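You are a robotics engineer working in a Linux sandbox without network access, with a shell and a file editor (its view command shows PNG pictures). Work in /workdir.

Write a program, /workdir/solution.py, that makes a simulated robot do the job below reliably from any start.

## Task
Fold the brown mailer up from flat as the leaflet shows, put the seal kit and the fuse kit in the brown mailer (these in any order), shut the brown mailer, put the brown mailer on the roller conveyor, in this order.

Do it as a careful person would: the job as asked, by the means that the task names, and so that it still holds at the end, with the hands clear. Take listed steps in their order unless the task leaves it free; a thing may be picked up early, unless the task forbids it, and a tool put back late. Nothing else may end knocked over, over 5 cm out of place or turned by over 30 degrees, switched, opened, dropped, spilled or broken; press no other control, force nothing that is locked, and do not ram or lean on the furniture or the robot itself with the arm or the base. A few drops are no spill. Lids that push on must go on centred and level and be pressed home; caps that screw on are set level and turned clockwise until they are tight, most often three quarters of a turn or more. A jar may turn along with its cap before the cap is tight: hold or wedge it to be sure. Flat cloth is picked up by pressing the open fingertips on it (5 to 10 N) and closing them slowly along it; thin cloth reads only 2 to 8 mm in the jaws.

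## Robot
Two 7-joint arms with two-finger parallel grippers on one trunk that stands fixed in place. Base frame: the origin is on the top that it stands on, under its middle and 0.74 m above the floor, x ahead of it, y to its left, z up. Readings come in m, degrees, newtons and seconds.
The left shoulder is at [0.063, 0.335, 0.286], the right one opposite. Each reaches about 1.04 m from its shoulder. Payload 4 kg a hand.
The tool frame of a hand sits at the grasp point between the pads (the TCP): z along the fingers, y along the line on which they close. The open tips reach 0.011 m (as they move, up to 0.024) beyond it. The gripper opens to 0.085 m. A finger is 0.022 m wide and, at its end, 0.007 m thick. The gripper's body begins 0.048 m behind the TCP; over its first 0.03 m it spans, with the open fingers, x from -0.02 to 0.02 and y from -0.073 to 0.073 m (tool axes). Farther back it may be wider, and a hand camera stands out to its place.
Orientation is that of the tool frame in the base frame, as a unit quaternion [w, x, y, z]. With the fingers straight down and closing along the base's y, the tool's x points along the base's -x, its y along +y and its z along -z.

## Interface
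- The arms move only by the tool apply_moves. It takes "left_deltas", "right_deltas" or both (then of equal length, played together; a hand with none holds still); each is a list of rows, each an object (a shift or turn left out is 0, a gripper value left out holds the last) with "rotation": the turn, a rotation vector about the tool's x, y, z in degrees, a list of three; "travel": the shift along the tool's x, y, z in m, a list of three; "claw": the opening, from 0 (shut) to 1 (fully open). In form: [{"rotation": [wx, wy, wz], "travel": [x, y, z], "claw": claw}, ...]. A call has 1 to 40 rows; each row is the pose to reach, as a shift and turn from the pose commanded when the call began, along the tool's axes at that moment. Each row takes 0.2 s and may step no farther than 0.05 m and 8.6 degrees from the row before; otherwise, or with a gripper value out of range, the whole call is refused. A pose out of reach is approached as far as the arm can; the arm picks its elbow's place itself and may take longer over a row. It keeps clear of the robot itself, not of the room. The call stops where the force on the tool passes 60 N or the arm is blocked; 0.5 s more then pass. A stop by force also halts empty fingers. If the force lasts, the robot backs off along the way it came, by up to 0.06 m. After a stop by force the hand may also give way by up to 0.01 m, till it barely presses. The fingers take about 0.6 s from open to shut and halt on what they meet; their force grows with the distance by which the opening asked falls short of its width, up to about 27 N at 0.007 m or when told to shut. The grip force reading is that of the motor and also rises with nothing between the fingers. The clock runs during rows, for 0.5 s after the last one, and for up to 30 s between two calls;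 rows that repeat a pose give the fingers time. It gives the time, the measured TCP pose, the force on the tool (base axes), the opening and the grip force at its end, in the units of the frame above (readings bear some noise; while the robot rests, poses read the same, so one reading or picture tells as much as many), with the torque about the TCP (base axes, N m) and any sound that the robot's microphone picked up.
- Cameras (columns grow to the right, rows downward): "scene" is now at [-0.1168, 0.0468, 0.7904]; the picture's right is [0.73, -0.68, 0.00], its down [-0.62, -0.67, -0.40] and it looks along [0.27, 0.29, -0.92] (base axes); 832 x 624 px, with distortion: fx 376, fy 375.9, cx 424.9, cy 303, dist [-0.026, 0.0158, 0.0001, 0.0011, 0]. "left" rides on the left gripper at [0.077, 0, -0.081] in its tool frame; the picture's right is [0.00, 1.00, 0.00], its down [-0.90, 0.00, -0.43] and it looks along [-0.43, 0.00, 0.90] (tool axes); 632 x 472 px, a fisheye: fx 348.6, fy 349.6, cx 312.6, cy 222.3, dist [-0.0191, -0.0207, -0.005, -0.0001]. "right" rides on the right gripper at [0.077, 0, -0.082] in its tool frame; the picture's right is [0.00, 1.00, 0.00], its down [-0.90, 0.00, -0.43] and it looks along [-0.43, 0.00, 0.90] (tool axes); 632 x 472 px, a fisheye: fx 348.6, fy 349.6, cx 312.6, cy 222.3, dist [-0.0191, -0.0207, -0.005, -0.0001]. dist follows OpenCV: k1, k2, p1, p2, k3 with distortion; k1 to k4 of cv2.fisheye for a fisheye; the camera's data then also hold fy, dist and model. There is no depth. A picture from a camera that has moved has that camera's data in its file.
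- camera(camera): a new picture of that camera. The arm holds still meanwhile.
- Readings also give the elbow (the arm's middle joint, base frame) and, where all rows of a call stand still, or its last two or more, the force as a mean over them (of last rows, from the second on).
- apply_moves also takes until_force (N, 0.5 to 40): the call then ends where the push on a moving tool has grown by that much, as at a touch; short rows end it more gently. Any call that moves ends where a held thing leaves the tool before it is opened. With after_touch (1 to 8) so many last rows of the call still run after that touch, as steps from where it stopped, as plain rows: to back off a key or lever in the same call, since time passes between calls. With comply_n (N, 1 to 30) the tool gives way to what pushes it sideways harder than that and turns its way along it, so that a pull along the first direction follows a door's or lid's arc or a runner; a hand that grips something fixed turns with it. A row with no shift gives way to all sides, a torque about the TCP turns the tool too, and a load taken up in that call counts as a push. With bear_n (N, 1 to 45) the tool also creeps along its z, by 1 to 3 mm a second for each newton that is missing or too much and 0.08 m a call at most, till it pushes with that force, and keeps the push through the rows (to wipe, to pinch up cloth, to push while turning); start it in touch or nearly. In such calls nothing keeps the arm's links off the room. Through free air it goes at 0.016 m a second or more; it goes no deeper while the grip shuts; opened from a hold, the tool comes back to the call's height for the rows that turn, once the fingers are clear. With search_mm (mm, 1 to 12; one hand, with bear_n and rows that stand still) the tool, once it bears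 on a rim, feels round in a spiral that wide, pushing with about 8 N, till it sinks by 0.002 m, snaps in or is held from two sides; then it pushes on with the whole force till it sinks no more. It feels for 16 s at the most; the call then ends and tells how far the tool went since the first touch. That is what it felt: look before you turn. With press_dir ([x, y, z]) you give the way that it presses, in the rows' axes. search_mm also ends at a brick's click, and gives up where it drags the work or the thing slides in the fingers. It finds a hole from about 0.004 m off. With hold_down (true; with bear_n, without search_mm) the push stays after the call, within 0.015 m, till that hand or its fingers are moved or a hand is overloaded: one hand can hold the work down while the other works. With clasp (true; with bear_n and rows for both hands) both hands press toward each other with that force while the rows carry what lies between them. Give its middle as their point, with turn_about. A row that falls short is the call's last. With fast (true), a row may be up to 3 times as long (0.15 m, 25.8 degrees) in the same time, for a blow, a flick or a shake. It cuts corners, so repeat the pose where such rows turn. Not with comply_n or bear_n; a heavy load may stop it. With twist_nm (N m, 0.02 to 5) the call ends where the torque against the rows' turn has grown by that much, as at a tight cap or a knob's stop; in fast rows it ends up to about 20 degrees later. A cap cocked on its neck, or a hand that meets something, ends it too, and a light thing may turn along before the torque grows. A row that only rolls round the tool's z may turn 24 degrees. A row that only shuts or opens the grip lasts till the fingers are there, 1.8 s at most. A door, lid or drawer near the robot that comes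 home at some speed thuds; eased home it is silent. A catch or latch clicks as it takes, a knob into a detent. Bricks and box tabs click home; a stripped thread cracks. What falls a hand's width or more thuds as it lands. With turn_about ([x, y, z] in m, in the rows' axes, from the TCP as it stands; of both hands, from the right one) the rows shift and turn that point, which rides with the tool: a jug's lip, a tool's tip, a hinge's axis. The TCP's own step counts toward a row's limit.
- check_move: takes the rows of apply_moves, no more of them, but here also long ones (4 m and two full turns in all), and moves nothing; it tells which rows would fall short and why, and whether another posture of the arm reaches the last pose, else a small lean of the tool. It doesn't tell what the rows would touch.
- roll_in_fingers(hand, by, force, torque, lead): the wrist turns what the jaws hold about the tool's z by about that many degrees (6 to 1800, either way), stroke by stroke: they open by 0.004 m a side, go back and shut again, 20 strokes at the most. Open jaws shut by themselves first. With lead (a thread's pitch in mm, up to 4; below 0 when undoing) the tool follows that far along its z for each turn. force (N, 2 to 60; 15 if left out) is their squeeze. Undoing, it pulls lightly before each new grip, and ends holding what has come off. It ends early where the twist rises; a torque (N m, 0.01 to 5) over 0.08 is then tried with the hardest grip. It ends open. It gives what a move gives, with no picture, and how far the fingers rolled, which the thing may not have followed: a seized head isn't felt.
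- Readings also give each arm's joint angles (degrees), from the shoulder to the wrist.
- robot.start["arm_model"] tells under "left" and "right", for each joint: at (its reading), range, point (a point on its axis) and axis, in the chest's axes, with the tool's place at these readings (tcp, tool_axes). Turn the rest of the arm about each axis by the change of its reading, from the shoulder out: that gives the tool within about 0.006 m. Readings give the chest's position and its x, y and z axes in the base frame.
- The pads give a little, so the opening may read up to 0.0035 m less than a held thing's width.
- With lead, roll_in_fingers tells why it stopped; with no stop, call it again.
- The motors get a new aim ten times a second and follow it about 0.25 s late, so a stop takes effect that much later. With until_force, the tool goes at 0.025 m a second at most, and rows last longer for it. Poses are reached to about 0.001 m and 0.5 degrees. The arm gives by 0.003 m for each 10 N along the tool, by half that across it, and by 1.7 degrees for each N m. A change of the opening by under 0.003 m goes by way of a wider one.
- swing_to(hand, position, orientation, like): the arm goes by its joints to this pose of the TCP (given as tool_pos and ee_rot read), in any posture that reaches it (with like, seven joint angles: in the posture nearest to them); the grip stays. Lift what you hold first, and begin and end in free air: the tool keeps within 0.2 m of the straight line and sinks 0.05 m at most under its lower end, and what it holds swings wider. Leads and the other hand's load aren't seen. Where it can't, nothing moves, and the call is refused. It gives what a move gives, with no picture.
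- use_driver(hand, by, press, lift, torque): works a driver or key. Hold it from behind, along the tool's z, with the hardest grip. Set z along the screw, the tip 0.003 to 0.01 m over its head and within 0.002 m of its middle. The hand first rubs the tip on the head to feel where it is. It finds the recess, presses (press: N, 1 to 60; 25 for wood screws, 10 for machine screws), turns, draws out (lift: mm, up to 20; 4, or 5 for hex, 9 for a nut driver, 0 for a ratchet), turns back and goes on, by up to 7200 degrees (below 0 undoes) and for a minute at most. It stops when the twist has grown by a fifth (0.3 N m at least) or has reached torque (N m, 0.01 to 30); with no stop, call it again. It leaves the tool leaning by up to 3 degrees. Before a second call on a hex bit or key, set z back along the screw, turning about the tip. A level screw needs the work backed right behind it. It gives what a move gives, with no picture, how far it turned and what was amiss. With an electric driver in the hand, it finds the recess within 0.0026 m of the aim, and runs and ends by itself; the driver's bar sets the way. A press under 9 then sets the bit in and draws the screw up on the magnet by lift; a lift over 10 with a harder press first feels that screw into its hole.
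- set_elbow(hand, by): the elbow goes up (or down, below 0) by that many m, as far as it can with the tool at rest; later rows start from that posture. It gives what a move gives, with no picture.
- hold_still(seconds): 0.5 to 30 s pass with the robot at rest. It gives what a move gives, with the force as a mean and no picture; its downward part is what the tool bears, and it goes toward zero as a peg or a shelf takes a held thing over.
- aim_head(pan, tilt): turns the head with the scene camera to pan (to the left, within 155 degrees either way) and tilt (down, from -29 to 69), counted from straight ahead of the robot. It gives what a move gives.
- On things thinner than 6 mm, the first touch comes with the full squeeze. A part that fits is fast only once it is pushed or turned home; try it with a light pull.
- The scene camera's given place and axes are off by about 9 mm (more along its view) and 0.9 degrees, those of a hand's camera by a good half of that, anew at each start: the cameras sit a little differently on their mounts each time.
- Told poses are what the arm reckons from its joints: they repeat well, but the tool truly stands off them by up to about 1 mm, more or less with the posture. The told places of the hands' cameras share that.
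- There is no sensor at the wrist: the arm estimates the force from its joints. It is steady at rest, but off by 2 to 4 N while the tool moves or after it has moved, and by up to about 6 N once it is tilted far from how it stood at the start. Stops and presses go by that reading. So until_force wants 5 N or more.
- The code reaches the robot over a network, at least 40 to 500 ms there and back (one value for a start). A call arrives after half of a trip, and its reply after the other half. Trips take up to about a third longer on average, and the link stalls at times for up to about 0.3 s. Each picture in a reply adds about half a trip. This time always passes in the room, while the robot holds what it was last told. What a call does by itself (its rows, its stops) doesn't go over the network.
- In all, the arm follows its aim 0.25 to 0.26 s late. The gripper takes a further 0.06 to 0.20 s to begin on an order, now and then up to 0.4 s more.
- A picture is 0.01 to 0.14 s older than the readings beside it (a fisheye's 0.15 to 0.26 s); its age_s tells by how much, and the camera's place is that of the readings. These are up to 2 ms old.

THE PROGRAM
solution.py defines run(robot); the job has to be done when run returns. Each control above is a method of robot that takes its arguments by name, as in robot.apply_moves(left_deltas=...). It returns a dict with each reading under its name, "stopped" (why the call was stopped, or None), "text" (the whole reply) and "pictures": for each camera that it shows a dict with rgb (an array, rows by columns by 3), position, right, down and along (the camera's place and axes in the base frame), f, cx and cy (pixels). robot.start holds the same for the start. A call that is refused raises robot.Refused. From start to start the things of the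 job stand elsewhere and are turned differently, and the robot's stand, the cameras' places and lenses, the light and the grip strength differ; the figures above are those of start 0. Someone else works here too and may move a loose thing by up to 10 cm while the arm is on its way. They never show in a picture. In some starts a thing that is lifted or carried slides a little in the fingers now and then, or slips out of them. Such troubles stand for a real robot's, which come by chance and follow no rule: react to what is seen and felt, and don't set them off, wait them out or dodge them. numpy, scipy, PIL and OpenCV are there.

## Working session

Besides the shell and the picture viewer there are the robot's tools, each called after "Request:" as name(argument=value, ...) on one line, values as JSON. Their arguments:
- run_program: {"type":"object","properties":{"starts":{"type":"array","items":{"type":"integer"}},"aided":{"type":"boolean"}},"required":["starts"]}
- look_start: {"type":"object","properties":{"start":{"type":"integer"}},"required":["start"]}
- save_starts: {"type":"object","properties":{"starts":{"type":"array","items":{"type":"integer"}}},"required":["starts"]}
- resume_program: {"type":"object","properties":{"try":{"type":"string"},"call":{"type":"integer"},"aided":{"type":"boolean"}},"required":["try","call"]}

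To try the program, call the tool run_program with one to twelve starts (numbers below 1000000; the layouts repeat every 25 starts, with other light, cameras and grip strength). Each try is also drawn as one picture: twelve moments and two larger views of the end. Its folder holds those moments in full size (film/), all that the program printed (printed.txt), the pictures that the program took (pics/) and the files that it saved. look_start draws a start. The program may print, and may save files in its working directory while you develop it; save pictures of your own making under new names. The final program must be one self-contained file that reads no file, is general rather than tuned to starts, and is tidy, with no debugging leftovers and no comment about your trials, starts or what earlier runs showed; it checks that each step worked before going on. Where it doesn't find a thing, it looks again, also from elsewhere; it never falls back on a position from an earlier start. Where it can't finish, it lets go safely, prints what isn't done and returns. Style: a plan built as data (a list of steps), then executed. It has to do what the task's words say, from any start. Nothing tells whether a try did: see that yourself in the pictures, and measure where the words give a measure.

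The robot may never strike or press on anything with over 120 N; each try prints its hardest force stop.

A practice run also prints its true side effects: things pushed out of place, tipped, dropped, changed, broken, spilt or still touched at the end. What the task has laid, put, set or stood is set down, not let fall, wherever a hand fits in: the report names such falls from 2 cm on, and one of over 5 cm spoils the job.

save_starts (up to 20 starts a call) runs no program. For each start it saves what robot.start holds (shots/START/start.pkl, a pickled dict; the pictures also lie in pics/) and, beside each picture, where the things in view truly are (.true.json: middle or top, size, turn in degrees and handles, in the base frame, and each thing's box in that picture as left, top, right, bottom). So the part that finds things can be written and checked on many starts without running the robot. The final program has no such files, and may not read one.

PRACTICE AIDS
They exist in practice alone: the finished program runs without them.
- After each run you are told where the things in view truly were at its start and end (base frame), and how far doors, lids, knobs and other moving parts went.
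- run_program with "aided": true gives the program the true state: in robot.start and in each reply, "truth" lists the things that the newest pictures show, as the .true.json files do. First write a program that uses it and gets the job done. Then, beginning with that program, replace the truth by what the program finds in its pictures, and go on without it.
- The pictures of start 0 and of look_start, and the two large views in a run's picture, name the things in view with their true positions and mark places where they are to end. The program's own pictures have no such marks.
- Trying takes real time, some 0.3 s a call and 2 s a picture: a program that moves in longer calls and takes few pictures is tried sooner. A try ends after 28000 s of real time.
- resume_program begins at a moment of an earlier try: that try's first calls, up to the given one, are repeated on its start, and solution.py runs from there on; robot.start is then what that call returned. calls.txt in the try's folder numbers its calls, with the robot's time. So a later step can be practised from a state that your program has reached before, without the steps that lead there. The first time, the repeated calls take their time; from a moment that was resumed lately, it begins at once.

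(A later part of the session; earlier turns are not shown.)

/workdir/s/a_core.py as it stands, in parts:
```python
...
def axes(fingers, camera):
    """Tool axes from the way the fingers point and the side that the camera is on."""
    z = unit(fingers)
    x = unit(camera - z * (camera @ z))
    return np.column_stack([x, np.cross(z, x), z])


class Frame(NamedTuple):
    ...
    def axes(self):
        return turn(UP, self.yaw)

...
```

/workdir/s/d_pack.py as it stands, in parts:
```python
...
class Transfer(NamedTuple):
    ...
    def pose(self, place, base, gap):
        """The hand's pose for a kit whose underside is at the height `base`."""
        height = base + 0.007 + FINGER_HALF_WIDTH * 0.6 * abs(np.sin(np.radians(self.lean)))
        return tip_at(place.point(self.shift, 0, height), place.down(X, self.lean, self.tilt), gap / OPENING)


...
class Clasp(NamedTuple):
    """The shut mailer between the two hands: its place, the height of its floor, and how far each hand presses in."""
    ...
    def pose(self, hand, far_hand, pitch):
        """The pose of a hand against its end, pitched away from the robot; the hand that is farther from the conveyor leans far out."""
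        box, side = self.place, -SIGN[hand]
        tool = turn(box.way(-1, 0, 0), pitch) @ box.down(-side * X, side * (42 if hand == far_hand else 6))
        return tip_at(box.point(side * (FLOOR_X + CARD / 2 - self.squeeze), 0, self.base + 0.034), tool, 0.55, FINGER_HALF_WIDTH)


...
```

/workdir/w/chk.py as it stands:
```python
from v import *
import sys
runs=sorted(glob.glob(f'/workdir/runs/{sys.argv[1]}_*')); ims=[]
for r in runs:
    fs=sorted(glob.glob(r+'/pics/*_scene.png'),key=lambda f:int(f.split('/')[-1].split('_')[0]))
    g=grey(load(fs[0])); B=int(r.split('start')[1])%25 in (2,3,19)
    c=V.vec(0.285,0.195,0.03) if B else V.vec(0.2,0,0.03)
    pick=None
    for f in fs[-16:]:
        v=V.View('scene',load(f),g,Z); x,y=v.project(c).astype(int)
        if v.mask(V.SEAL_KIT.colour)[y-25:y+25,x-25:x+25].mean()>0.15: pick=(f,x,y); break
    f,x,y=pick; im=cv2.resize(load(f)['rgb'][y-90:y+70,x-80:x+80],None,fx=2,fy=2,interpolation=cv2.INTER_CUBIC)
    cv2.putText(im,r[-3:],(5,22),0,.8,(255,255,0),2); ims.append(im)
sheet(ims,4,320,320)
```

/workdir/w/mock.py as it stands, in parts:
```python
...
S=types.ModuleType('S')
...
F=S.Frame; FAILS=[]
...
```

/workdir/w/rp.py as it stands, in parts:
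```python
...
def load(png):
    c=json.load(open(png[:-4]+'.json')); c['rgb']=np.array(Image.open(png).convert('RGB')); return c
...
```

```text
truly, parts that move: brown mailer left front ear turns from 90 (shut) to 0 (open) degrees: -0 at the start, -53.5 to 150.8 on the way, 89.5 at the end; brown mailer front wall turns from 90 (shut) to 0 (open) degrees: -0 at the start, -0 to 153.3 on the way, 87.5 at the end; brown mailer left outer wall turns from 90 (shut) to 0 (open) degrees: -0 at the start, -0 to 90.4 on the way, 89.6 at the end; brown mailer left wall top turns from 90 (shut) to 0 (open) degrees: 0 at the start, 0 to 97 on the way, 93.1 at the end; brown mailer left inner wall turns from 90 (shut) to 0 (open) degrees: 0 at the start, 0 to 110.3 on the way, 86.1 at the end; first dispatch roller turns from 0 (shut) to 360 (open) degrees: 0 at the start, 0 to 0 on the way, 0 at the end; second dispatch roller turns from 0 (shut) to 360 (open) degrees: 0 at the start, 0 to 0.7 on the way, 0.6 at the end; brown mailer right front ear turns from 90 (shut) to 0 (open) degrees: -0 at the start, -53.5 to 154.6 on the way, 89.5 at the end
The mailer is folded, packed, shut and on the conveyor.

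start 9002: the program ran to its end; ended at 1916 s after 798 calls; force stops 0; side effects: none; picture: runs/055_start9002/film.png
truly, at the start (base frame, m): brown mailer middle [0.007, -0.169, 0.002], turned -101.0 degrees; seal kit middle [0.086, 0.112, 0.009], turned -26.0 degrees; brown mailer inside top [0.011, -0.169, 0.003], turned -101.0 degrees; fuse kit middle [0.235, 0.134, 0.009], turned -106.0 degrees; roller conveyor top [0.165, -0.575, 0.05], turned -90.0 degrees; leaflet middle [0.442, -0.133, 0.133], turned -93.0 degrees; fourteenth dispatch roller middle [0.366, -0.575, 0.038], turned to 0.0 degrees (shut 0.0, open 360.0); thirteenth dispatch roller middle [0.335, -0.575, 0.038], turned to 0.0 degrees (shut 0.0, open 360.0); twelfth dispatch roller middle [0.304, -0.575, 0.038], turned to 0.0 degrees (shut 0.0, open 360.0); eleventh dispatch roller middle [0.273, -0.575, 0.038], turned to 0.0 degrees (shut 0.0, open 360.0); brown mailer left lid wing middle [0.189, -0.104, 0.002], turned to 0.0 degrees (shut 90.0, open 0.0); tenth dispatch roller middle [0.242, -0.575, 0.038], turned to 0.0 degrees (shut 0.0, open 360.0); ninth dispatch roller middle [0.211, -0.575, 0.038], turned to 0.0 degrees (shut 0.0, open 360.0); brown mailer tuck flap middle [0.246, -0.216, 0.002], turned to -0.0 degrees (shut 90.0, open 0.0); eighth dispatch roller middle [0.18, -0.575, 0.038], turned to 0.0 degrees (shut 0.0, open 360.0); brown mailer left back ear middle [0.109, -0.078, 0.002], turned to 0.0 degrees (shut 90.0, open 0.0)
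truly, at the end (base frame, m): brown mailer left wall top middle [0.179, -0.491, 0.11], turned to 92.9 degrees (shut 90.0, open 0.0); brown mailer back wall middle [0.232, -0.576, 0.081], turned to 91.3 degrees (shut 90.0, open 0.0); brown mailer lid middle [0.179, -0.576, 0.109], turned to 90.8 degrees (shut 90.0, open 0.0); brown mailer left lid wing middle [0.18, -0.501, 0.087], turned to 94.4 degrees (shut 90.0, open 0.0); fourteenth dispatch roller middle [0.366, -0.575, 0.038], turned to 0.0 degrees (shut 0.0, open 360.0); thirteenth dispatch roller middle [0.335, -0.575, 0.038], turned to 0.0 degrees (shut 0.0, open 360.0); brown mailer left outer wall middle [0.179, -0.488, 0.081], turned to 89.5 degrees (shut 90.0, open 0.0); twelfth dispatch roller middle [0.304, -0.575, 0.038], turned to 0.0 degrees (shut 0.0, open 360.0); eleventh dispatch roller middle [0.273, -0.575, 0.038], turned to 0.0 degrees (shut 0.0, open 360.0); tenth dispatch roller middle [0.242, -0.575, 0.038], turned to 0.0 degrees (shut 0.0, open 360.0); brown mailer right wall top middle [0.179, -0.661, 0.111], turned to 89.7 degrees (shut 90.0, open 0.0); ninth dispatch roller middle [0.211, -0.575, 0.038], turned to 8.7 degrees (shut 0.0, open 360.0); brown mailer right inner wall middle [0.179, -0.658, 0.082], turned to 89.6 degrees (shut 90.0, open 0.0); brown mailer front wall middle [0.125, -0.576, 0.081], turned to 89.0 degrees (shut 90.0, open 0.0); eighth dispatch roller middle [0.18, -0.575, 0.038], turned to 2.6 degrees (shut 0.0, open 360.0); brown mailer right outer wall middle [0.179, -0.665, 0.081], turned to 89.5 degrees (shut 90.0, open 0.0)
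truly, parts that move: fourteenth dispatch roller turns from 0 (shut) to 360 (open) degrees: 0 at the start, 0 to 0 on the way, 0 at the end; thirteenth dispatch roller turns from 0 (shut) to 360 (open) degrees: 0 at the start, 0 to 0 on the way, 0 at the end; twelfth dispatch roller turns from 0 (shut) to 360 (open) degrees: 0 at the start, 0 to 0 on the way, 0 at the end; eleventh dispatch roller turns from 0 (shut) to 360 (open) degrees: 0 at the start, 0 to 0 on the way, 0 at the end; brown mailer left lid wing turns from 90 (shut) to 0 (open) degrees: 0 at the start, -0.2 to 163.3 on the way, 94.4 at the end; tenth dispatch roller turns from 0 (shut) to 360 (open) degrees: 0 at the start, 0 to 0 on the way, 0 at the end; ninth dispatch roller turns from 0 (shut) to 360 (open) degrees: 0 at the start, 0 to 8.7 on the way, 8.7 at the end; brown mailer tuck flap turns from 90 (shut) to 0 (open) degrees: -0 at the start, -0 to 130.6 on the way, 88.5 at the end
The mailer is folded, packed, shut and on the conveyor.

start 9019: the program ran to its end; ended at 1872 s after 815 calls; force stops 0; side effects: none; picture: runs/055_start9019/film.png
truly, at the start (base frame, m): brown mailer middle [0.049, -0.164, 0.002], turned -79.0 degrees; seal kit middle [-0.004, 0.151, 0.009], turned 118.0 degrees; brown mailer inside top [0.053, -0.163, 0.003], turned -79.0 degrees; fuse kit middle [0.161, 0.064, 0.009], turned 106.0 degrees; roller conveyor top [0.165, -0.575, 0.05], turned -90.0 degrees; fourteenth dispatch roller middle [0.366, -0.575, 0.038], turned to 0.0 degrees (shut 0.0, open 360.0); thirteenth dispatch roller middle [0.335, -0.575, 0.038], turned to 0.0 degrees (shut 0.0, open 360.0); twelfth dispatch roller middle [0.304, -0.575, 0.038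], turned to 0.0 degrees (shut 0.0, open 360.0); eleventh dispatch roller middle [0.273, -0.575, 0.038], turned to 0.0 degrees (shut 0.0, open 360.0); leaflet middle [0.475, -0.188, 0.133], turned -95.0 degrees; tenth dispatch roller middle [0.242, -0.575, 0.038], turned to 0.0 degrees (shut 0.0, open 360.0); ninth dispatch roller middle [0.211, -0.575, 0.038], turned to 0.0 degrees (shut 0.0, open 360.0); eighth dispatch roller middle [0.18, -0.575, 0.038], turned to 0.0 degrees (shut 0.0, open 360.0); seventh dispatch roller middle [0.149, -0.575, 0.038], turned to 0.0 degrees (shut 0.0, open 360.0); sixth dispatch roller middle [0.118, -0.575, 0.038], turned to 0.0 degrees (shut 0.0, open 360.0); brown mailer tuck flap middle [0.287, -0.116, 0.002], turned to -0.0 degrees (shut 90.0, open 0.0)
truly, at the end (base frame, m): brown mailer left wall top middle [0.18, -0.489, 0.11], turned to 93.2 degrees (shut 90.0, open 0.0); brown mailer back wall middle [0.233, -0.574, 0.081], turned to 91.3 degrees (shut 90.0, open 0.0); brown mailer lid middle [0.18, -0.574, 0.109], turned to 90.5 degrees (shut 90.0, open 0.0); brown mailer left lid wing middle [0.18, -0.499, 0.087], turned to 95.4 degrees (shut 90.0, open 0.0); fourteenth dispatch roller middle [0.366, -0.575, 0.038], turned to 0.0 degrees (shut 0.0, open 360.0); brown mailer left outer wall middle [0.18, -0.486, 0.081], turned to 89.5 degrees (shut 90.0, open 0.0); thirteenth dispatch roller middle [0.335, -0.575, 0.038], turned to 0.0 degrees (shut 0.0, open 360.0); twelfth dispatch roller middle [0.304, -0.575, 0.038], turned to 0.0 degrees (shut 0.0, open 360.0); eleventh dispatch roller middle [0.273, -0.575, 0.038], turned to 0.0 degrees (shut 0.0, open 360.0); tenth dispatch roller middle [0.242, -0.575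, 0.038], turned to 0.0 degrees (shut 0.0, open 360.0); brown mailer right wall top middle [0.181, -0.659, 0.11], turned to 92.2 degrees (shut 90.0, open 0.0); ninth dispatch roller middle [0.211, -0.575, 0.038], turned to 5.0 degrees (shut 0.0, open 360.0); brown mailer right inner wall middle [0.181, -0.656, 0.081], turned to 87.1 degrees (shut 90.0, open 0.0); brown mailer front wall middle [0.125, -0.575, 0.081], turned to 88.6 degrees (shut 90.0, open 0.0); eighth dispatch roller middle [0.18, -0.575, 0.038], turned to 0.4 degrees (shut 0.0, open 360.0); brown mailer right outer wall middle [0.181, -0.663, 0.081], turned to 89.5 degrees (shut 90.0, open 0.0)
truly, parts that move: fourteenth dispatch roller turns from 0 (shut) to 360 (open) degrees: 0 at the start, 0 to 0 on the way, 0 at the end; thirteenth dispatch roller turns from 0 (shut) to 360 (open) degrees: 0 at the start, 0 to 0 on the way, 0 at the end; twelfth dispatch roller turns from 0 (shut) to 360 (open) degrees: 0 at the start, 0 to 0 on the way, 0 at the end; eleventh dispatch roller turns from 0 (shut) to 360 (open) degrees: 0 at the start, 0 to 0 on the way, 0 at the end; tenth dispatch roller turns from 0 (shut) to 360 (open) degrees: 0 at the start, 0 to 0 on the way, 0 at the end; ninth dispatch roller turns from 0 (shut) to 360 (open) degrees: 0 at the start, 0 to 5 on the way, 5 at the end; eighth dispatch roller turns from 0 (shut) to 360 (open) degrees: 0 at the start, -0.6 to 0.4 on the way, 0.4 at the end; seventh dispatch roller turns from 0 (shut) to 360 (open) degrees: 0 at the start, -0.4 to 0 on the way, -0.4 at the end
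The mailer is folded, packed, shut and on the conveyor.

start 9007: the program ran to its end; ended at 1495 s after 661 calls; force stops 0; side effects: none; picture: runs/055_start9007/film.png
truly, at the start (base frame, m): brown mailer middle [0.228, 0.272, 0.002], turned 55.0 degrees; seal kit middle [0.286, -0.132, 0.009], turned -98.0 degrees; brown mailer inside top [0.224, 0.274, 0.003], turned 55.0 degrees; fuse kit middle [0.061, -0.151, 0.009], turned -14.0 degrees; roller conveyor top [0.085, 0.625, 0.05], turned 90.0 degrees; first dispatch roller middle [0.287, 0.625, 0.038], turned to 0.0 degrees (shut 0.0, open 360.0); second dispatch roller middle [0.256, 0.625, 0.038], turned to 0.0 degrees (shut 0.0, open 360.0); third dispatch roller middle [0.225, 0.625, 0.038], turned to 0.0 degrees (shut 0.0, open 360.0); fourth dispatch roller middle [0.194, 0.625, 0.038], turned to 0.0 degrees (shut 0.0, open 360.0); brown mailer left front ear middle [0.232, 0.135, 0.002], turned to -0.0 degrees (shut 90.0, open 0.0); fifth dispatch roller middle [0.163, 0.625, 0.038], turned to 0.0 degrees (shut 0.0, open 360.0); brown mailer front wall middle [0.295, 0.223, 0.002], turned to 0.0 degrees (shut 90.0, open 0.0); brown mailer right inner wall middle [0.333, 0.421, 0.002], turned to 0.0 degrees (shut 90.0, open 0.0); sixth dispatch roller middle [0.132, 0.625, 0.038], turned to 0.0 degrees (shut 0.0, open 360.0); brown mailer right wall top middle [0.315, 0.395, 0.002], turned to 0.0 degrees (shut 90.0, open 0.0); brown mailer left outer wall middle [0.159, 0.175, 0.002], turned to -0.0 degrees (shut 90.0, open 0.0)
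truly, at the end (base frame, m): roller conveyor top [0.085, 0.625, 0.05], turned 90.0 degrees; brown mailer right wall top middle [0.18, 0.541, 0.11], turned to 93.4 degrees (shut 90.0, open 0.0); brown mailer right lid wing middle [0.18, 0.55, 0.088], turned to 94.4 degrees (shut 90.0, open 0.0); brown mailer right outer wall middle [0.18, 0.537, 0.081], turned to 89.5 degrees (shut 90.0, open 0.0); brown mailer back wall middle [0.233, 0.626, 0.081], turned to 91.3 degrees (shut 90.0, open 0.0); brown mailer lid middle [0.18, 0.626, 0.109], turned to 90.2 degrees (shut 90.0, open 0.0); first dispatch roller middle [0.287, 0.625, 0.038], turned to 0.0 degrees (shut 0.0, open 360.0); second dispatch roller middle [0.256, 0.625, 0.038], turned to 0.0 degrees (shut 0.0, open 360.0); third dispatch roller middle [0.225, 0.625, 0.038], turned to -2.0 degrees (shut 0.0, open 360.0); brown mailer left wall top middle [0.18, 0.711, 0.111], turned to 90.2 degrees (shut 90.0, open 0.0); fourth dispatch roller middle [0.194, 0.625, 0.038], turned to -1.7 degrees (shut 0.0, open 360.0); brown mailer front wall middle [0.125, 0.626, 0.081], turned to 87.9 degrees (shut 90.0, open 0.0); fifth dispatch roller middle [0.163, 0.625, 0.038], turned to 2.2 degrees (shut 0.0, open 360.0); brown mailer left inner wall middle [0.18, 0.707, 0.082], turned to 89.1 degrees (shut 90.0, open 0.0); brown mailer left outer wall middle [0.18, 0.714, 0.081], turned to 89.5 degrees (shut 90.0, open 0.0); sixth dispatch roller middle [0.132, 0.625, 0.038], turned to -1.5 degrees (shut 0.0, open 360.0)
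truly, parts that move: first dispatch roller turns from 0 (shut) to 360 (open) degrees: 0 at the start, 0 to 0 on the way, 0 at the end; second dispatch roller turns from 0 (shut) to 360 (open) degrees: 0 at the start, 0 to 0 on the way, 0 at the end; third dispatch roller turns from 0 (shut) to 360 (open) degrees: 0 at the start, -2 to 0 on the way, -2 at the end; fourth dispatch roller turns from 0 (shut) to 360 (open) degrees: 0 at the start, -1.7 to 0 on the way, -1.7 at the end; brown mailer left front ear turns from 90 (shut) to 0 (open) degrees: -0 at the start, -49.7 to 151.9 on the way, 89.5 at the end; fifth dispatch roller turns from 0 (shut) to 360 (open) degrees: 0 at the start, 0 to 2.4 on the way, 2.2 at the end; brown mailer front wall turns from 90 (shut) to 0 (open) degrees: 0 at the start, 0 to 152.2 on the way, 87.9 at the end; brown mailer right inner wall turns from 90 (shut) to 0 (open) degrees: 0 at the start, 0 to 108.5 on the way, 85.9 at the end
The mailer is folded, packed, shut and on the conveyor.

start 9015: the program ran to its end; ended at 1642 s after 680 calls; force stops 0; side effects: none; picture: runs/055_start9015/film.png
truly, at the start (base frame, m): brown mailer middle [0.21, 0.275, 0.002], turned 86.0 degrees; seal kit middle [0.186, -0.122, 0.009], turned 11.0 degrees; brown mailer inside top [0.206, 0.276, 0.003], turned 86.0 degrees; fuse kit middle [-0.004, -0.131, 0.009], turned 42.0 degrees; roller conveyor top [0.085, 0.625, 0.05], turned 90.0 degrees; brown mailer left front ear middle [0.284, 0.161, 0.002], turned to -0.0 degrees (shut 90.0, open 0.0); first dispatch roller middle [0.287, 0.625, 0.038], turned to 0.0 degrees (shut 0.0, open 360.0); second dispatch roller middle [0.256, 0.625, 0.038], turned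 to 0.0 degrees (shut 0.0, open 360.0); third dispatch roller middle [0.225, 0.625, 0.038], turned to 0.0 degrees (shut 0.0, open 360.0); brown mailer front wall middle [0.293, 0.269, 0.002], turned to 0.0 degrees (shut 90.0, open 0.0); fourth dispatch roller middle [0.194, 0.625, 0.038], turned to 0.0 degrees (shut 0.0, open 360.0); brown mailer left inner wall middle [0.197, 0.093, 0.002], turned to 0.0 degrees (shut 90.0, open 0.0); brown mailer left wall top middle [0.199, 0.125, 0.002], turned to 0.0 degrees (shut 90.0, open 0.0); brown mailer left outer wall middle [0.202, 0.158, 0.002], turned to -0.0 degrees (shut 90.0, open 0.0); brown mailer right inner wall middle [0.224, 0.458, 0.002], turned to 0.0 degrees (shut 90.0, open 0.0); brown mailer right front ear middle [0.3, 0.378, 0.002], turned to -0.0 degrees (shut 90.0, open 0.0)
truly, at the end (base frame, m): roller conveyor top [0.085, 0.625, 0.05], turned 90.0 degrees; brown mailer right wall top middle [0.182, 0.54, 0.11], turned to 93.3 degrees (shut 90.0, open 0.0); brown mailer right lid wing middle [0.182, 0.55, 0.087], turned to 95.1 degrees (shut 90.0, open 0.0); brown mailer right outer wall middle [0.182, 0.537, 0.081], turned to 89.5 degrees (shut 90.0, open 0.0); brown mailer back wall middle [0.235, 0.625, 0.081], turned to 91.3 degrees (shut 90.0, open 0.0); brown mailer lid middle [0.182, 0.625, 0.109], turned to 90.7 degrees (shut 90.0, open 0.0); first dispatch roller middle [0.287, 0.625, 0.038], turned to 0.0 degrees (shut 0.0, open 360.0); second dispatch roller middle [0.256, 0.625, 0.038], turned to 0.0 degrees (shut 0.0, open 360.0); third dispatch roller middle [0.225, 0.625, 0.038], turned to -7.3 degrees (shut 0.0, open 360.0); brown mailer left wall top middle [0.182, 0.71, 0.11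], turned to 92.3 degrees (shut 90.0, open 0.0); fourth dispatch roller middle [0.194, 0.625, 0.038], turned to -7.5 degrees (shut 0.0, open 360.0); brown mailer front wall middle [0.127, 0.625, 0.081], turned to 87.9 degrees (shut 90.0, open 0.0); brown mailer left inner wall middle [0.182, 0.706, 0.081], turned to 87.0 degrees (shut 90.0, open 0.0); fifth dispatch roller middle [0.163, 0.625, 0.038], turned to -8.0 degrees (shut 0.0, open 360.0); brown mailer left outer wall middle [0.182, 0.714, 0.081], turned to 89.5 degrees (shut 90.0, open 0.0); sixth dispatch roller middle [0.132, 0.625, 0.038], turned to -6.1 degrees (shut 0.0, open 360.0)
truly, parts that move: brown mailer left front ear turns from 90 (shut) to 0 (open) degrees: -0 at the start, -51.9 to 151.4 on the way, 89.5 at the end; first dispatch roller turns from 0 (shut) to 360 (open) degrees: 0 at the start, 0 to 0 on the way, 0 at the end; second dispatch roller turns from 0 (shut) to 360 (open) degrees: 0 at the start, 0 to 0 on the way, 0 at the end; third dispatch roller turns from 0 (shut) to 360 (open) degrees: 0 at the start, -7.3 to 0 on the way, -7.3 at the end; brown mailer front wall turns from 90 (shut) to 0 (open) degrees: 0 at the start, 0 to 152.9 on the way, 87.9 at the end; fourth dispatch roller turns from 0 (shut) to 360 (open) degrees: 0 at the start, -7.5 to 0 on the way, -7.5 at the end; brown mailer left inner wall turns from 90 (shut) to 0 (open) degrees: 0 at the start, 0 to 105.5 on the way, 87 at the end; brown mailer left wall top turns from 90 (shut) to 0 (open) degrees: 0 at the start, 0 to 94.1 on the way, 92.3 at the end
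The mailer is folded, packed, shut and on the conveyor.

start 9021: the program ran to its end; ended at 1601 s after 653 calls; force stops 0; side effects: none; picture: runs/055_start9021/film.png
truly, at the start (base frame, m): brown mailer middle [0.232, 0.156, 0.002], turned 60.0 degrees; seal kit middle [0.171, -0.124, 0.009], turned 174.0 degrees; brown mailer inside top [0.229, 0.158, 0.003], turned 60.0 degrees; fuse kit middle [0.259, -0.268, 0.009], turned -109.0 degrees; roller conveyor top [0.135, 0.575, 0.05], turned 90.0 degrees; brown mailer front wall middle [0.304, 0.114, 0.002], turned to 0.0 degrees (shut 90.0, open 0.0); brown mailer left front ear middle [0.248, 0.02, 0.002], turned to -0.0 degrees (shut 90.0, open 0.0); first dispatch roller middle [0.337, 0.575, 0.038], turned to 0.0 degrees (shut 0.0, open 360.0); brown mailer right front ear middle [0.358, 0.208, 0.002], turned to -0.0 degrees (shut 90.0, open 0.0); second dispatch roller middle [0.306, 0.575, 0.038], turned to 0.0 degrees (shut 0.0, open 360.0); third dispatch roller middle [0.275, 0.575, 0.038], turned to 0.0 degrees (shut 0.0, open 360.0); brown mailer left outer wall middle [0.173, 0.054, 0.002], turned to -0.0 degrees (shut 90.0, open 0.0); fourth dispatch roller middle [0.244, 0.575, 0.038], turned to 0.0 degrees (shut 0.0, open 360.0); brown mailer left wall top middle [0.156, 0.025, 0.002], turned to 0.0 degrees (shut 90.0, open 0.0); brown mailer right outer wall middle [0.292, 0.257, 0.002], turned to -0.0 degrees (shut 90.0, open 0.0); fifth dispatch roller middle [0.213, 0.575, 0.038], turned to 0.0 degrees (shut 0.0, open 360.0)
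truly, at the end (base frame, m): brown mailer right wall top middle [0.179, 0.49, 0.11], turned to 93.3 degrees (shut 90.0, open 0.0); brown mailer back wall middle [0.232, 0.575, 0.081], turned to 91.3 degrees (shut 90.0, open 0.0); brown mailer lid middle [0.179, 0.575, 0.109], turned to 90.4 degrees (shut 90.0, open 0.0); brown mailer right lid wing middle [0.179, 0.499, 0.087], turned to 94.5 degrees (shut 90.0, open 0.0); first dispatch roller middle [0.337, 0.575, 0.038], turned to 0.0 degrees (shut 0.0, open 360.0); brown mailer right outer wall middle [0.179, 0.486, 0.081], turned to 89.6 degrees (shut 90.0, open 0.0); second dispatch roller middle [0.306, 0.575, 0.038], turned to 0.0 degrees (shut 0.0, open 360.0); third dispatch roller middle [0.275, 0.575, 0.038], turned to 0.0 degrees (shut 0.0, open 360.0); fourth dispatch roller middle [0.244, 0.575, 0.038], turned to 0.0 degrees (shut 0.0, open 360.0); brown mailer left wall top middle [0.179, 0.66, 0.11], turned to 93.1 degrees (shut 90.0, open 0.0); fifth dispatch roller middle [0.213, 0.575, 0.038], turned to 1.7 degrees (shut 0.0, open 360.0); brown mailer left inner wall middle [0.179, 0.656, 0.081], turned to 86.2 degrees (shut 90.0, open 0.0); sixth dispatch roller middle [0.182, 0.575, 0.038], turned to 0.6 degrees (shut 0.0, open 360.0); brown mailer front wall middle [0.124, 0.575, 0.081], turned to 87.6 degrees (shut 90.0, open 0.0); brown mailer left outer wall middle [0.179, 0.663, 0.081], turned to 89.6 degrees (shut 90.0, open 0.0); seventh dispatch roller middle [0.151, 0.575, 0.038], turned to -0.8 degrees (shut 0.0, open 360.0)
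truly, parts that move: brown mailer front wall turns from 90 (shut) to 0 (open) degrees: 0 at the start, 0 to 151.6 on the way, 87.6 at the end; brown mailer left front ear turns from 90 (shut) to 0 (open) degrees: -0 at the start, -47.3 to 153.3 on the way, 89.4 at the end; first dispatch roller turns from 0 (shut) to 360 (open) degrees: 0 at the start, 0 to 0 on the way, 0 at the end; brown mailer right front ear turns from 90 (shut) to 0 (open) degrees: -0 at the start, -47.3 to 151.4 on the way, 89.5 at the end; second dispatch roller turns from 0 (shut) to 360 (open) degrees: 0 at the start, 0 to 0 on the way, 0 at the end; third dispatch roller turns from 0 (shut) to 360 (open) degrees: 0 at the start, 0 to 0 on the way, 0 at the end; brown mailer left outer wall turns from 90 (shut) to 0 (open) degrees: -0 at the start, -0 to 90.4 on the way, 89.6 at the end; fourth dispatch roller turns from 0 (shut) to 360 (open) degrees: 0 at the start, 0 to 0 on the way, 0 at the end
The mailer is folded, packed, shut and on the conveyor.

start 9017: the program ran to its end; ended at 1606 s after 724 calls; force stops 0; side effects: none; picture: runs/055_start9017/film.png
truly, at the start (base frame, m): brown mailer middle [0.121, 0.161, 0.002], turned 62.0 degrees; seal kit middle [0.031, -0.175, 0.009], turned 2.0 degrees; brown mailer inside top [0.117, 0.162, 0.003], turned 62.0 degrees; fuse kit middle [0.226, -0.005, 0.009], turned -116.0 degrees; roller conveyor top [0.035, 0.575, 0.05], turned 90.0 degrees; first dispatch roller middle [0.237, 0.575, 0.038], turned to 0.0 degrees (shut 0.0, open 360.0); second dispatch roller middle [0.206, 0.575, 0.038], turned to 0.0 degrees (shut 0.0, open 360.0); third dispatch roller middle [0.175, 0.575, 0.038], turned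 to 0.0 degrees (shut 0.0, open 360.0); brown mailer right inner wall middle [0.205, 0.323, 0.002], turned to 0.0 degrees (shut 90.0, open 0.0); fourth dispatch roller middle [0.144, 0.575, 0.038], turned to 0.0 degrees (shut 0.0, open 360.0); brown mailer front wall middle [0.195, 0.122, 0.002], turned to 0.0 degrees (shut 90.0, open 0.0); brown mailer right wall top middle [0.191, 0.294, 0.002], turned to 0.0 degrees (shut 90.0, open 0.0); brown mailer right front ear middle [0.244, 0.219, 0.002], turned to -0.0 degrees (shut 90.0, open 0.0); fifth dispatch roller middle [0.113, 0.575, 0.038], turned to 0.0 degrees (shut 0.0, open 360.0); brown mailer right outer wall middle [0.175, 0.265, 0.002], turned to -0.0 degrees (shut 90.0, open 0.0); brown mailer left front ear middle [0.143, 0.026, 0.002], turned to -0.0 degrees (shut 90.0, open 0.0)
truly, at the end (base frame, m): roller conveyor top [0.035, 0.575, 0.05], turned 90.0 degrees; brown mailer right wall top middle [0.171, 0.489, 0.11], turned to 93.3 degrees (shut 90.0, open 0.0); brown mailer back wall middle [0.225, 0.574, 0.081], turned to 91.3 degrees (shut 90.0, open 0.0); brown mailer lid middle [0.172, 0.575, 0.109], turned to 90.4 degrees (shut 90.0, open 0.0); brown mailer right lid wing middle [0.171, 0.499, 0.087], turned to 94.8 degrees (shut 90.0, open 0.0); brown mailer right outer wall middle [0.171, 0.486, 0.081], turned to 89.5 degrees (shut 90.0, open 0.0); first dispatch roller middle [0.237, 0.575, 0.038], turned to 0.0 degrees (shut 0.0, open 360.0); brown mailer left wall top middle [0.172, 0.66, 0.11], turned to 93.3 degrees (shut 90.0, open 0.0); second dispatch roller middle [0.206, 0.575, 0.038], turned to -1.4 degrees (shut 0.0, open 360.0); brown mailer left inner wall middle [0.172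, 0.656, 0.081], turned to 86.0 degrees (shut 90.0, open 0.0); third dispatch roller middle [0.175, 0.575, 0.038], turned to -1.1 degrees (shut 0.0, open 360.0); brown mailer front wall middle [0.116, 0.575, 0.081], turned to 87.9 degrees (shut 90.0, open 0.0); brown mailer left outer wall middle [0.172, 0.663, 0.081], turned to 89.6 degrees (shut 90.0, open 0.0); fourth dispatch roller middle [0.144, 0.575, 0.038], turned to -4.2 degrees (shut 0.0, open 360.0); fifth dispatch roller middle [0.113, 0.575, 0.038], turned to 0.0 degrees (shut 0.0, open 360.0); sixth dispatch roller middle [0.082, 0.575, 0.038], turned to 0.0 degrees (shut 0.0, open 360.0)
truly, parts that move: first dispatch roller turns from 0 (shut) to 360 (open) degrees: 0 at the start, 0 to 0 on the way, 0 at the end; second dispatch roller turns from 0 (shut) to 360 (open) degrees: 0 at the start, -1.4 to 0 on the way, -1.4 at the end; third dispatch roller turns from 0 (shut) to 360 (open) degrees: 0 at the start, -1.1 to 0 on the way, -1.1 at the end; brown mailer right inner wall turns from 90 (shut) to 0 (open) degrees: 0 at the start, 0 to 109.9 on the way, 86 at the end; fourth dispatch roller turns from 0 (shut) to 360 (open) degrees: 0 at the start, -4.2 to 0 on the way, -4.2 at the end; brown mailer front wall turns from 90 (shut) to 0 (open) degrees: 0 at the start, 0 to 152.6 on the way, 87.9 at the end; brown mailer right wall top turns from 90 (shut) to 0 (open) degrees: 0 at the start, 0 to 98.1 on the way, 93.3 at the end; brown mailer right front ear turns from 90 (shut) to 0 (open) degrees: -0 at the start, -51.1 to 151.9 on the way, 89.5 at the end
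Could not put the fuse kit in the mailer: the fingers came down on the fuse kit.
The mailer is folded, packed, shut and on the conveyor.

start 9010: the program ran to its end; ended at 1554 s after 670 calls; force stops 0; side effects: none; picture: runs/055_start9010/film.png
truly, at the start (base frame, m): brown mailer middle [0.22, 0.19, 0.002], turned 128.0 degrees; seal kit middle [0.24, -0.12, 0.009], turned -69.0 degrees; brown mailer inside top [0.217, 0.188, 0.003], turned 128.0 degrees; fuse kit middle [0.034, -0.141, 0.009], turned 77.0 degrees; roller conveyor top [0.085, 0.625, 0.05], turned 90.0 degrees; brown mailer left inner wall middle [0.332, 0.045, 0.002], turned to 0.0 degrees (shut 90.0, open 0.0); brown mailer left wall top middle [0.312, 0.071, 0.002], turned to 0.0 degrees (shut 90.0, open 0.0); brown mailer left outer wall middle [0.292, 0.097, 0.002], turned to -0.0 degrees (shut 90.0, open 0.0); brown mailer left front ear middle [0.352, 0.154, 0.002], turned to -0.0 degrees (shut 90.0, open 0.0); brown mailer left back ear middle [0.222, 0.054, 0.002], turned to 0.0 degrees (shut 90.0, open 0.0); first dispatch roller middle [0.287, 0.625, 0.038], turned to 0.0 degrees (shut 0.0, open 360.0); second dispatch roller middle [0.256, 0.625, 0.038], turned to 0.0 degrees (shut 0.0, open 360.0); brown mailer left lid wing middle [0.149, 0.011, 0.002], turned to 0.0 degrees (shut 90.0, open 0.0); brown mailer front wall middle [0.286, 0.241, 0.002], turned to 0.0 degrees (shut 90.0, open 0.0); third dispatch roller middle [0.225, 0.625, 0.038], turned to 0.0 degrees (shut 0.0, open 360.0); brown mailer back wall middle [0.154, 0.139, 0.002], turned to -0.0 degrees (shut 90.0, open 0.0)
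truly, at the end (base frame, m): brown mailer inside top [0.186, 0.624, 0.053], turned -90.0 degrees; roller conveyor top [0.085, 0.625, 0.05], turned 90.0 degrees; brown mailer right wall top middle [0.183, 0.539, 0.11], turned to 93.3 degrees (shut 90.0, open 0.0); brown mailer right lid wing middle [0.183, 0.549, 0.087], turned to 96.4 degrees (shut 90.0, open 0.0); brown mailer right outer wall middle [0.183, 0.535, 0.081], turned to 89.5 degrees (shut 90.0, open 0.0); brown mailer back wall middle [0.235, 0.624, 0.081], turned to 91.3 degrees (shut 90.0, open 0.0); brown mailer lid middle [0.182, 0.624, 0.109], turned to 90.7 degrees (shut 90.0, open 0.0); first dispatch roller middle [0.287, 0.625, 0.038], turned to 0.0 degrees (shut 0.0, open 360.0); second dispatch roller middle [0.256, 0.625, 0.038], turned to 0.0 degrees (shut 0.0, open 360.0); third dispatch roller middle [0.225, 0.625, 0.038], turned to -3.2 degrees (shut 0.0, open 360.0); brown mailer left wall top middle [0.182, 0.709, 0.11], turned to 92.9 degrees (shut 90.0, open 0.0); fourth dispatch roller middle [0.194, 0.625, 0.038], turned to -1.2 degrees (shut 0.0, open 360.0); brown mailer front wall middle [0.127, 0.624, 0.081], turned to 88.1 degrees (shut 90.0, open 0.0); brown mailer left inner wall middle [0.182, 0.705, 0.081], turned to 86.4 degrees (shut 90.0, open 0.0); fifth dispatch roller middle [0.163, 0.625, 0.038], turned to -0.9 degrees (shut 0.0, open 360.0); brown mailer left outer wall middle [0.182, 0.712, 0.081], turned to 89.6 degrees (shut 90.0, open 0.0)
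truly, parts that move: brown mailer left inner wall turns from 90 (shut) to 0 (open) degrees: 0 at the start, 0 to 109.7 on the way, 86.4 at the end; brown mailer left wall top turns from 90 (shut) to 0 (open) degrees: 0 at the start, 0 to 98.1 on the way, 92.9 at the end; brown mailer left outer wall turns from 90 (shut) to 0 (open) degrees: -0 at the start, -0 to 90.4 on the way, 89.6 at the end; brown mailer left front ear turns from 90 (shut) to 0 (open) degrees: -0 at the start, -56.4 to 153.1 on the way, 89.5 at the end; brown mailer left back ear turns from 90 (shut) to 0 (open) degrees: 0 at the start, -71.2 to 152.8 on the way, 89.4 at the end; first dispatch roller turns from 0 (shut) to 360 (open) degrees: 0 at the start, 0 to 0 on the way, 0 at the end; second dispatch roller turns from 0 (shut) to 360 (open) degrees: 0 at the start, 0 to 0 on the way, 0 at the end; brown mailer left lid wing turns from 90 (shut) to 0 (open) degrees: 0 at the start, -0.2 to 164.5 on the way, 95 at the end
The mailer is folded, packed, shut and on the conveyor.

start 9003: the program ran to its end; ended at 1796 s after 815 calls; force stops 0; side effects: none; picture: runs/055_start9003/film.png
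truly, at the start (base frame, m): brown mailer middle [0.033, -0.165, 0.002], turned -100.0 degrees; seal kit middle [0.016, 0.155, 0.009], turned -8.0 degrees; brown mailer inside top [0.037, -0.166, 0.003], turned -100.0 degrees; fuse kit middle [0.182, 0.06, 0.009], turned -37.0 degrees; roller conveyor top [0.165, -0.575, 0.05], turned -90.0 degrees; fourteenth dispatch roller middle [0.366, -0.575, 0.038], turned to 0.0 degrees (shut 0.0, open 360.0); thirteenth dispatch roller middle [0.335, -0.575, 0.038], turned to 0.0 degrees (shut 0.0, open 360.0); twelfth dispatch roller middle [0.304, -0.575, 0.038], turned to 0.0 degrees (shut 0.0, open 360.0); eleventh dispatch roller middle [0.273, -0.575, 0.038], turned to 0.0 degrees (shut 0.0, open 360.0); tenth dispatch roller middle [0.242, -0.575, 0.038], turned to 0.0 degrees (shut 0.0, open 360.0); ninth dispatch roller middle [0.211, -0.575, 0.038], turned to 0.0 degrees (shut 0.0, open 360.0); leaflet middle [0.468, -0.208, 0.133], turned -98.0 degrees; eighth dispatch roller middle [0.18, -0.575, 0.038], turned to 0.0 degrees (shut 0.0, open 360.0); seventh dispatch roller middle [0.149, -0.575, 0.038], turned to 0.0 degrees (shut 0.0, open 360.0); sixth dispatch roller middle [0.118, -0.575, 0.038], turned to 0.0 degrees (shut 0.0, open 360.0); fifth dispatch roller middle [0.087, -0.575, 0.038], turned to 0.0 degrees (shut 0.0, open 360.0)
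truly, at the end (base frame, m): brown mailer left wall top middle [0.179, -0.488, 0.11], turned to 93.1 degrees (shut 90.0, open 0.0); brown mailer back wall middle [0.232, -0.573, 0.081], turned to 91.3 degrees (shut 90.0, open 0.0); brown mailer lid middle [0.179, -0.573, 0.109], turned to 90.1 degrees (shut 90.0, open 0.0); brown mailer left lid wing middle [0.179, -0.498, 0.088], turned to 94.6 degrees (shut 90.0, open 0.0); fourteenth dispatch roller middle [0.366, -0.575, 0.038], turned to 0.0 degrees (shut 0.0, open 360.0); thirteenth dispatch roller middle [0.335, -0.575, 0.038], turned to 0.0 degrees (shut 0.0, open 360.0); brown mailer left outer wall middle [0.179, -0.485, 0.081], turned to 89.5 degrees (shut 90.0, open 0.0); twelfth dispatch roller middle [0.304, -0.575, 0.038], turned to 0.0 degrees (shut 0.0, open 360.0); eleventh dispatch roller middle [0.273, -0.575, 0.038], turned to 0.0 degrees (shut 0.0, open 360.0); tenth dispatch roller middle [0.242, -0.575, 0.038], turned to 0.0 degrees (shut 0.0, open 360.0); brown mailer right wall top middle [0.18, -0.659, 0.11], turned to 92.2 degrees (shut 90.0, open 0.0); ninth dispatch roller middle [0.211, -0.575, 0.038], turned to 5.4 degrees (shut 0.0, open 360.0); brown mailer right inner wall middle [0.18, -0.655, 0.081], turned to 87.1 degrees (shut 90.0, open 0.0); brown mailer front wall middle [0.124, -0.574, 0.081], turned to 88.7 degrees (shut 90.0, open 0.0); eighth dispatch roller middle [0.18, -0.575, 0.038], turned to 5.3 degrees (shut 0.0, open 360.0); brown mailer right outer wall middle [0.18, -0.662, 0.081], turned to 89.5 degrees (shut 90.0, open 0.0)
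truly, parts that move: fourteenth dispatch roller turns from 0 (shut) to 360 (open) degrees: 0 at the start, 0 to 0 on the way, 0 at the end; thirteenth dispatch roller turns from 0 (shut) to 360 (open) degrees: 0 at the start, 0 to 0 on the way, 0 at the end; twelfth dispatch roller turns from 0 (shut) to 360 (open) degrees: 0 at the start, 0 to 0 on the way, 0 at the end; eleventh dispatch roller turns from 0 (shut) to 360 (open) degrees: 0 at the start, 0 to 0 on the way, 0 at the end; tenth dispatch roller turns from 0 (shut) to 360 (open) degrees: 0 at the start, 0 to 0 on the way, 0 at the end; ninth dispatch roller turns from 0 (shut) to 360 (open) degrees: 0 at the start, 0 to 5.4 on the way, 5.4 at the end; eighth dispatch roller turns from 0 (shut) to 360 (open) degrees: 0 at the start, 0 to 5.3 on the way, 5.3 at the end; seventh dispatch roller turns from 0 (shut) to 360 (open) degrees: 0 at the start, 0 to 4.8 on the way, 4.8 at the end
The mailer is folded, packed, shut and on the conveyor.

start 9013: the program ran to its end; ended at 1429 s after 652 calls; force stops 0; side effects: none; picture: runs/055_start9013/film.png
truly, at the start (base frame, m): brown mailer middle [0.176, 0.229, 0.002], turned 88.0 degrees; seal kit middle [0.203, -0.069, 0.009], turned 6.0 degrees; brown mailer inside top [0.172, 0.229, 0.003], turned 88.0 degrees; fuse kit middle [0.102, -0.153, 0.009], turned 15.0 degrees; roller conveyor top [0.035, 0.575, 0.05], turned 90.0 degrees; brown mailer left front ear middle [0.253, 0.117, 0.002], turned to -0.0 degrees (shut 90.0, open 0.0); brown mailer front wall middle [0.259, 0.226, 0.002], turned to 0.0 degrees (shut 90.0, open 0.0); brown mailer left wall top middle [0.17, 0.078, 0.002], turned to 0.0 degrees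 (shut 90.0, open 0.0); brown mailer left inner wall middle [0.168, 0.046, 0.002], turned to 0.0 degrees (shut 90.0, open 0.0); brown mailer left outer wall middle [0.171, 0.111, 0.002], turned to -0.0 degrees (shut 90.0, open 0.0); brown mailer right front ear middle [0.262, 0.334, 0.002], turned to -0.0 degrees (shut 90.0, open 0.0); first dispatch roller middle [0.237, 0.575, 0.038], turned to 0.0 degrees (shut 0.0, open 360.0); second dispatch roller middle [0.206, 0.575, 0.038], turned to 0.0 degrees (shut 0.0, open 360.0); brown mailer right inner wall middle [0.183, 0.412, 0.002], turned to 0.0 degrees (shut 90.0, open 0.0); brown mailer left back ear middle [0.089, 0.124, 0.002], turned to 0.0 degrees (shut 90.0, open 0.0); brown mailer right wall top middle [0.182, 0.38, 0.002], turned to 0.0 degrees (shut 90.0, open 0.0)
truly, at the end (base frame, m): roller conveyor top [0.035, 0.575, 0.05], turned 90.0 degrees; brown mailer right wall top middle [0.169, 0.491, 0.11], turned to 93.1 degrees (shut 90.0, open 0.0); brown mailer back wall middle [0.223, 0.576, 0.081], turned to 91.3 degrees (shut 90.0, open 0.0); brown mailer lid middle [0.17, 0.576, 0.11], turned to 89.6 degrees (shut 90.0, open 0.0); brown mailer right lid wing middle [0.169, 0.501, 0.088], turned to 94.2 degrees (shut 90.0, open 0.0); brown mailer right outer wall middle [0.169, 0.488, 0.081], turned to 89.5 degrees (shut 90.0, open 0.0); first dispatch roller middle [0.237, 0.575, 0.038], turned to 0.0 degrees (shut 0.0, open 360.0); brown mailer left wall top middle [0.171, 0.661, 0.11], turned to 92.8 degrees (shut 90.0, open 0.0); second dispatch roller middle [0.206, 0.575, 0.038], turned to -7.9 degrees (shut 0.0, open 360.0); third dispatch roller middle [0.175, 0.575, 0.038], turned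 to -7.9 degrees (shut 0.0, open 360.0); brown mailer left inner wall middle [0.17, 0.658, 0.081], turned to 86.5 degrees (shut 90.0, open 0.0); brown mailer front wall middle [0.115, 0.577, 0.081], turned to 87.7 degrees (shut 90.0, open 0.0); brown mailer left outer wall middle [0.171, 0.665, 0.081], turned to 89.5 degrees (shut 90.0, open 0.0); fourth dispatch roller middle [0.144, 0.575, 0.038], turned to -8.6 degrees (shut 0.0, open 360.0); fifth dispatch roller middle [0.113, 0.575, 0.038], turned to 0.2 degrees (shut 0.0, open 360.0); sixth dispatch roller middle [0.082, 0.575, 0.038], turned to 0.0 degrees (shut 0.0, open 360.0)
truly, parts that move: brown mailer left front ear turns from 90 (shut) to 0 (open) degrees: -0 at the start, -55.8 to 152.7 on the way, 89.4 at the end; brown mailer front wall turns from 90 (shut) to 0 (open) degrees: 0 at the start, 0 to 154 on the way, 87.7 at the end; brown mailer left wall top turns from 90 (shut) to 0 (open) degrees: 0 at the start, 0 to 94.2 on the way, 92.8 at the end; brown mailer left inner wall turns from 90 (shut) to 0 (open) degrees: 0 at the start, 0 to 108.7 on the way, 86.5 at the end; brown mailer left outer wall turns from 90 (shut) to 0 (open) degrees: -0 at the start, -0 to 90.4 on the way, 89.5 at the end; brown mailer right front ear turns from 90 (shut) to 0 (open) degrees: -0 at the start, -55.8 to 151.2 on the way, 89.5 at the end; first dispatch roller turns from 0 (shut) to 360 (open) degrees: 0 at the start, 0 to 0 on the way, 0 at the end; second dispatch roller turns from 0 (shut) to 360 (open) degrees: 0 at the start, -7.9 to 0 on the way, -7.9 at the end
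The mailer is folded, packed, shut and on the conveyor.
```

```bash
cd /workdir/w; python3 chk.py 055; cat > p55.py <<'EOF'
import glob,json,numpy as np
from mock import S,F
for r in sorted(glob.glob('/workdir/runs/055_*')):
    B=int(r.split('start')[1])%25 in (2,3,19); far='left' if B else 'right'
    fs=sorted(glob.glob(f'{r}/pics/*_{far}.json'),key=lambda f:int(f.split('/')[-1].split('_')[0]))[-4:]
    best=None
    for f in fs:
        c=json.load(open(f)); M=np.column_stack([c['right'],c['down'],c['along']])
        cam=np.column_stack([(0,1,0),(-.9007,0,-.4345),(-.4345,0,.9007)]); T=M@cam.T
        for p in np.arange(26,40,.5):
            e=np.linalg.norm(T[:,2]-S.Clasp(F(.2,0,-90),0,0).pose(far,far,p).axes[:,2])
            if best is None or e<best[0]: best=(round(e,3),p,f.split('/')[-1])
    print(r[-4:],best)
EOF
python3 p55.py
```

```text
7045 (np.float64(0.008), np.float64(29.5), '693_right.json')
9002 (np.float64(0.011), np.float64(27.5), '824_left.json')
9003 (np.float64(0.005), np.float64(27.5), '839_left.json')
9007 (np.float64(0.003), np.float64(29.5), '682_right.json')
9010 (np.float64(0.006), np.float64(29.0), '694_right.json')
9013 (np.float64(0.008), np.float64(29.0), '676_right.json')
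9015 (np.float64(0.005), np.float64(28.0), '704_right.json')
9017 (np.float64(0.007), np.float64(29.0), '749_right.json')
9019 (np.float64(0.018), np.float64(26.0), '837_left.json')
9020 (np.float64(0.004), np.float64(28.5), '693_right.json')
9021 (np.float64(0.004), np.float64(28.5), '676_right.json')
9024 (np.float64(0.022), np.float64(30.5), '674_right.json')
```

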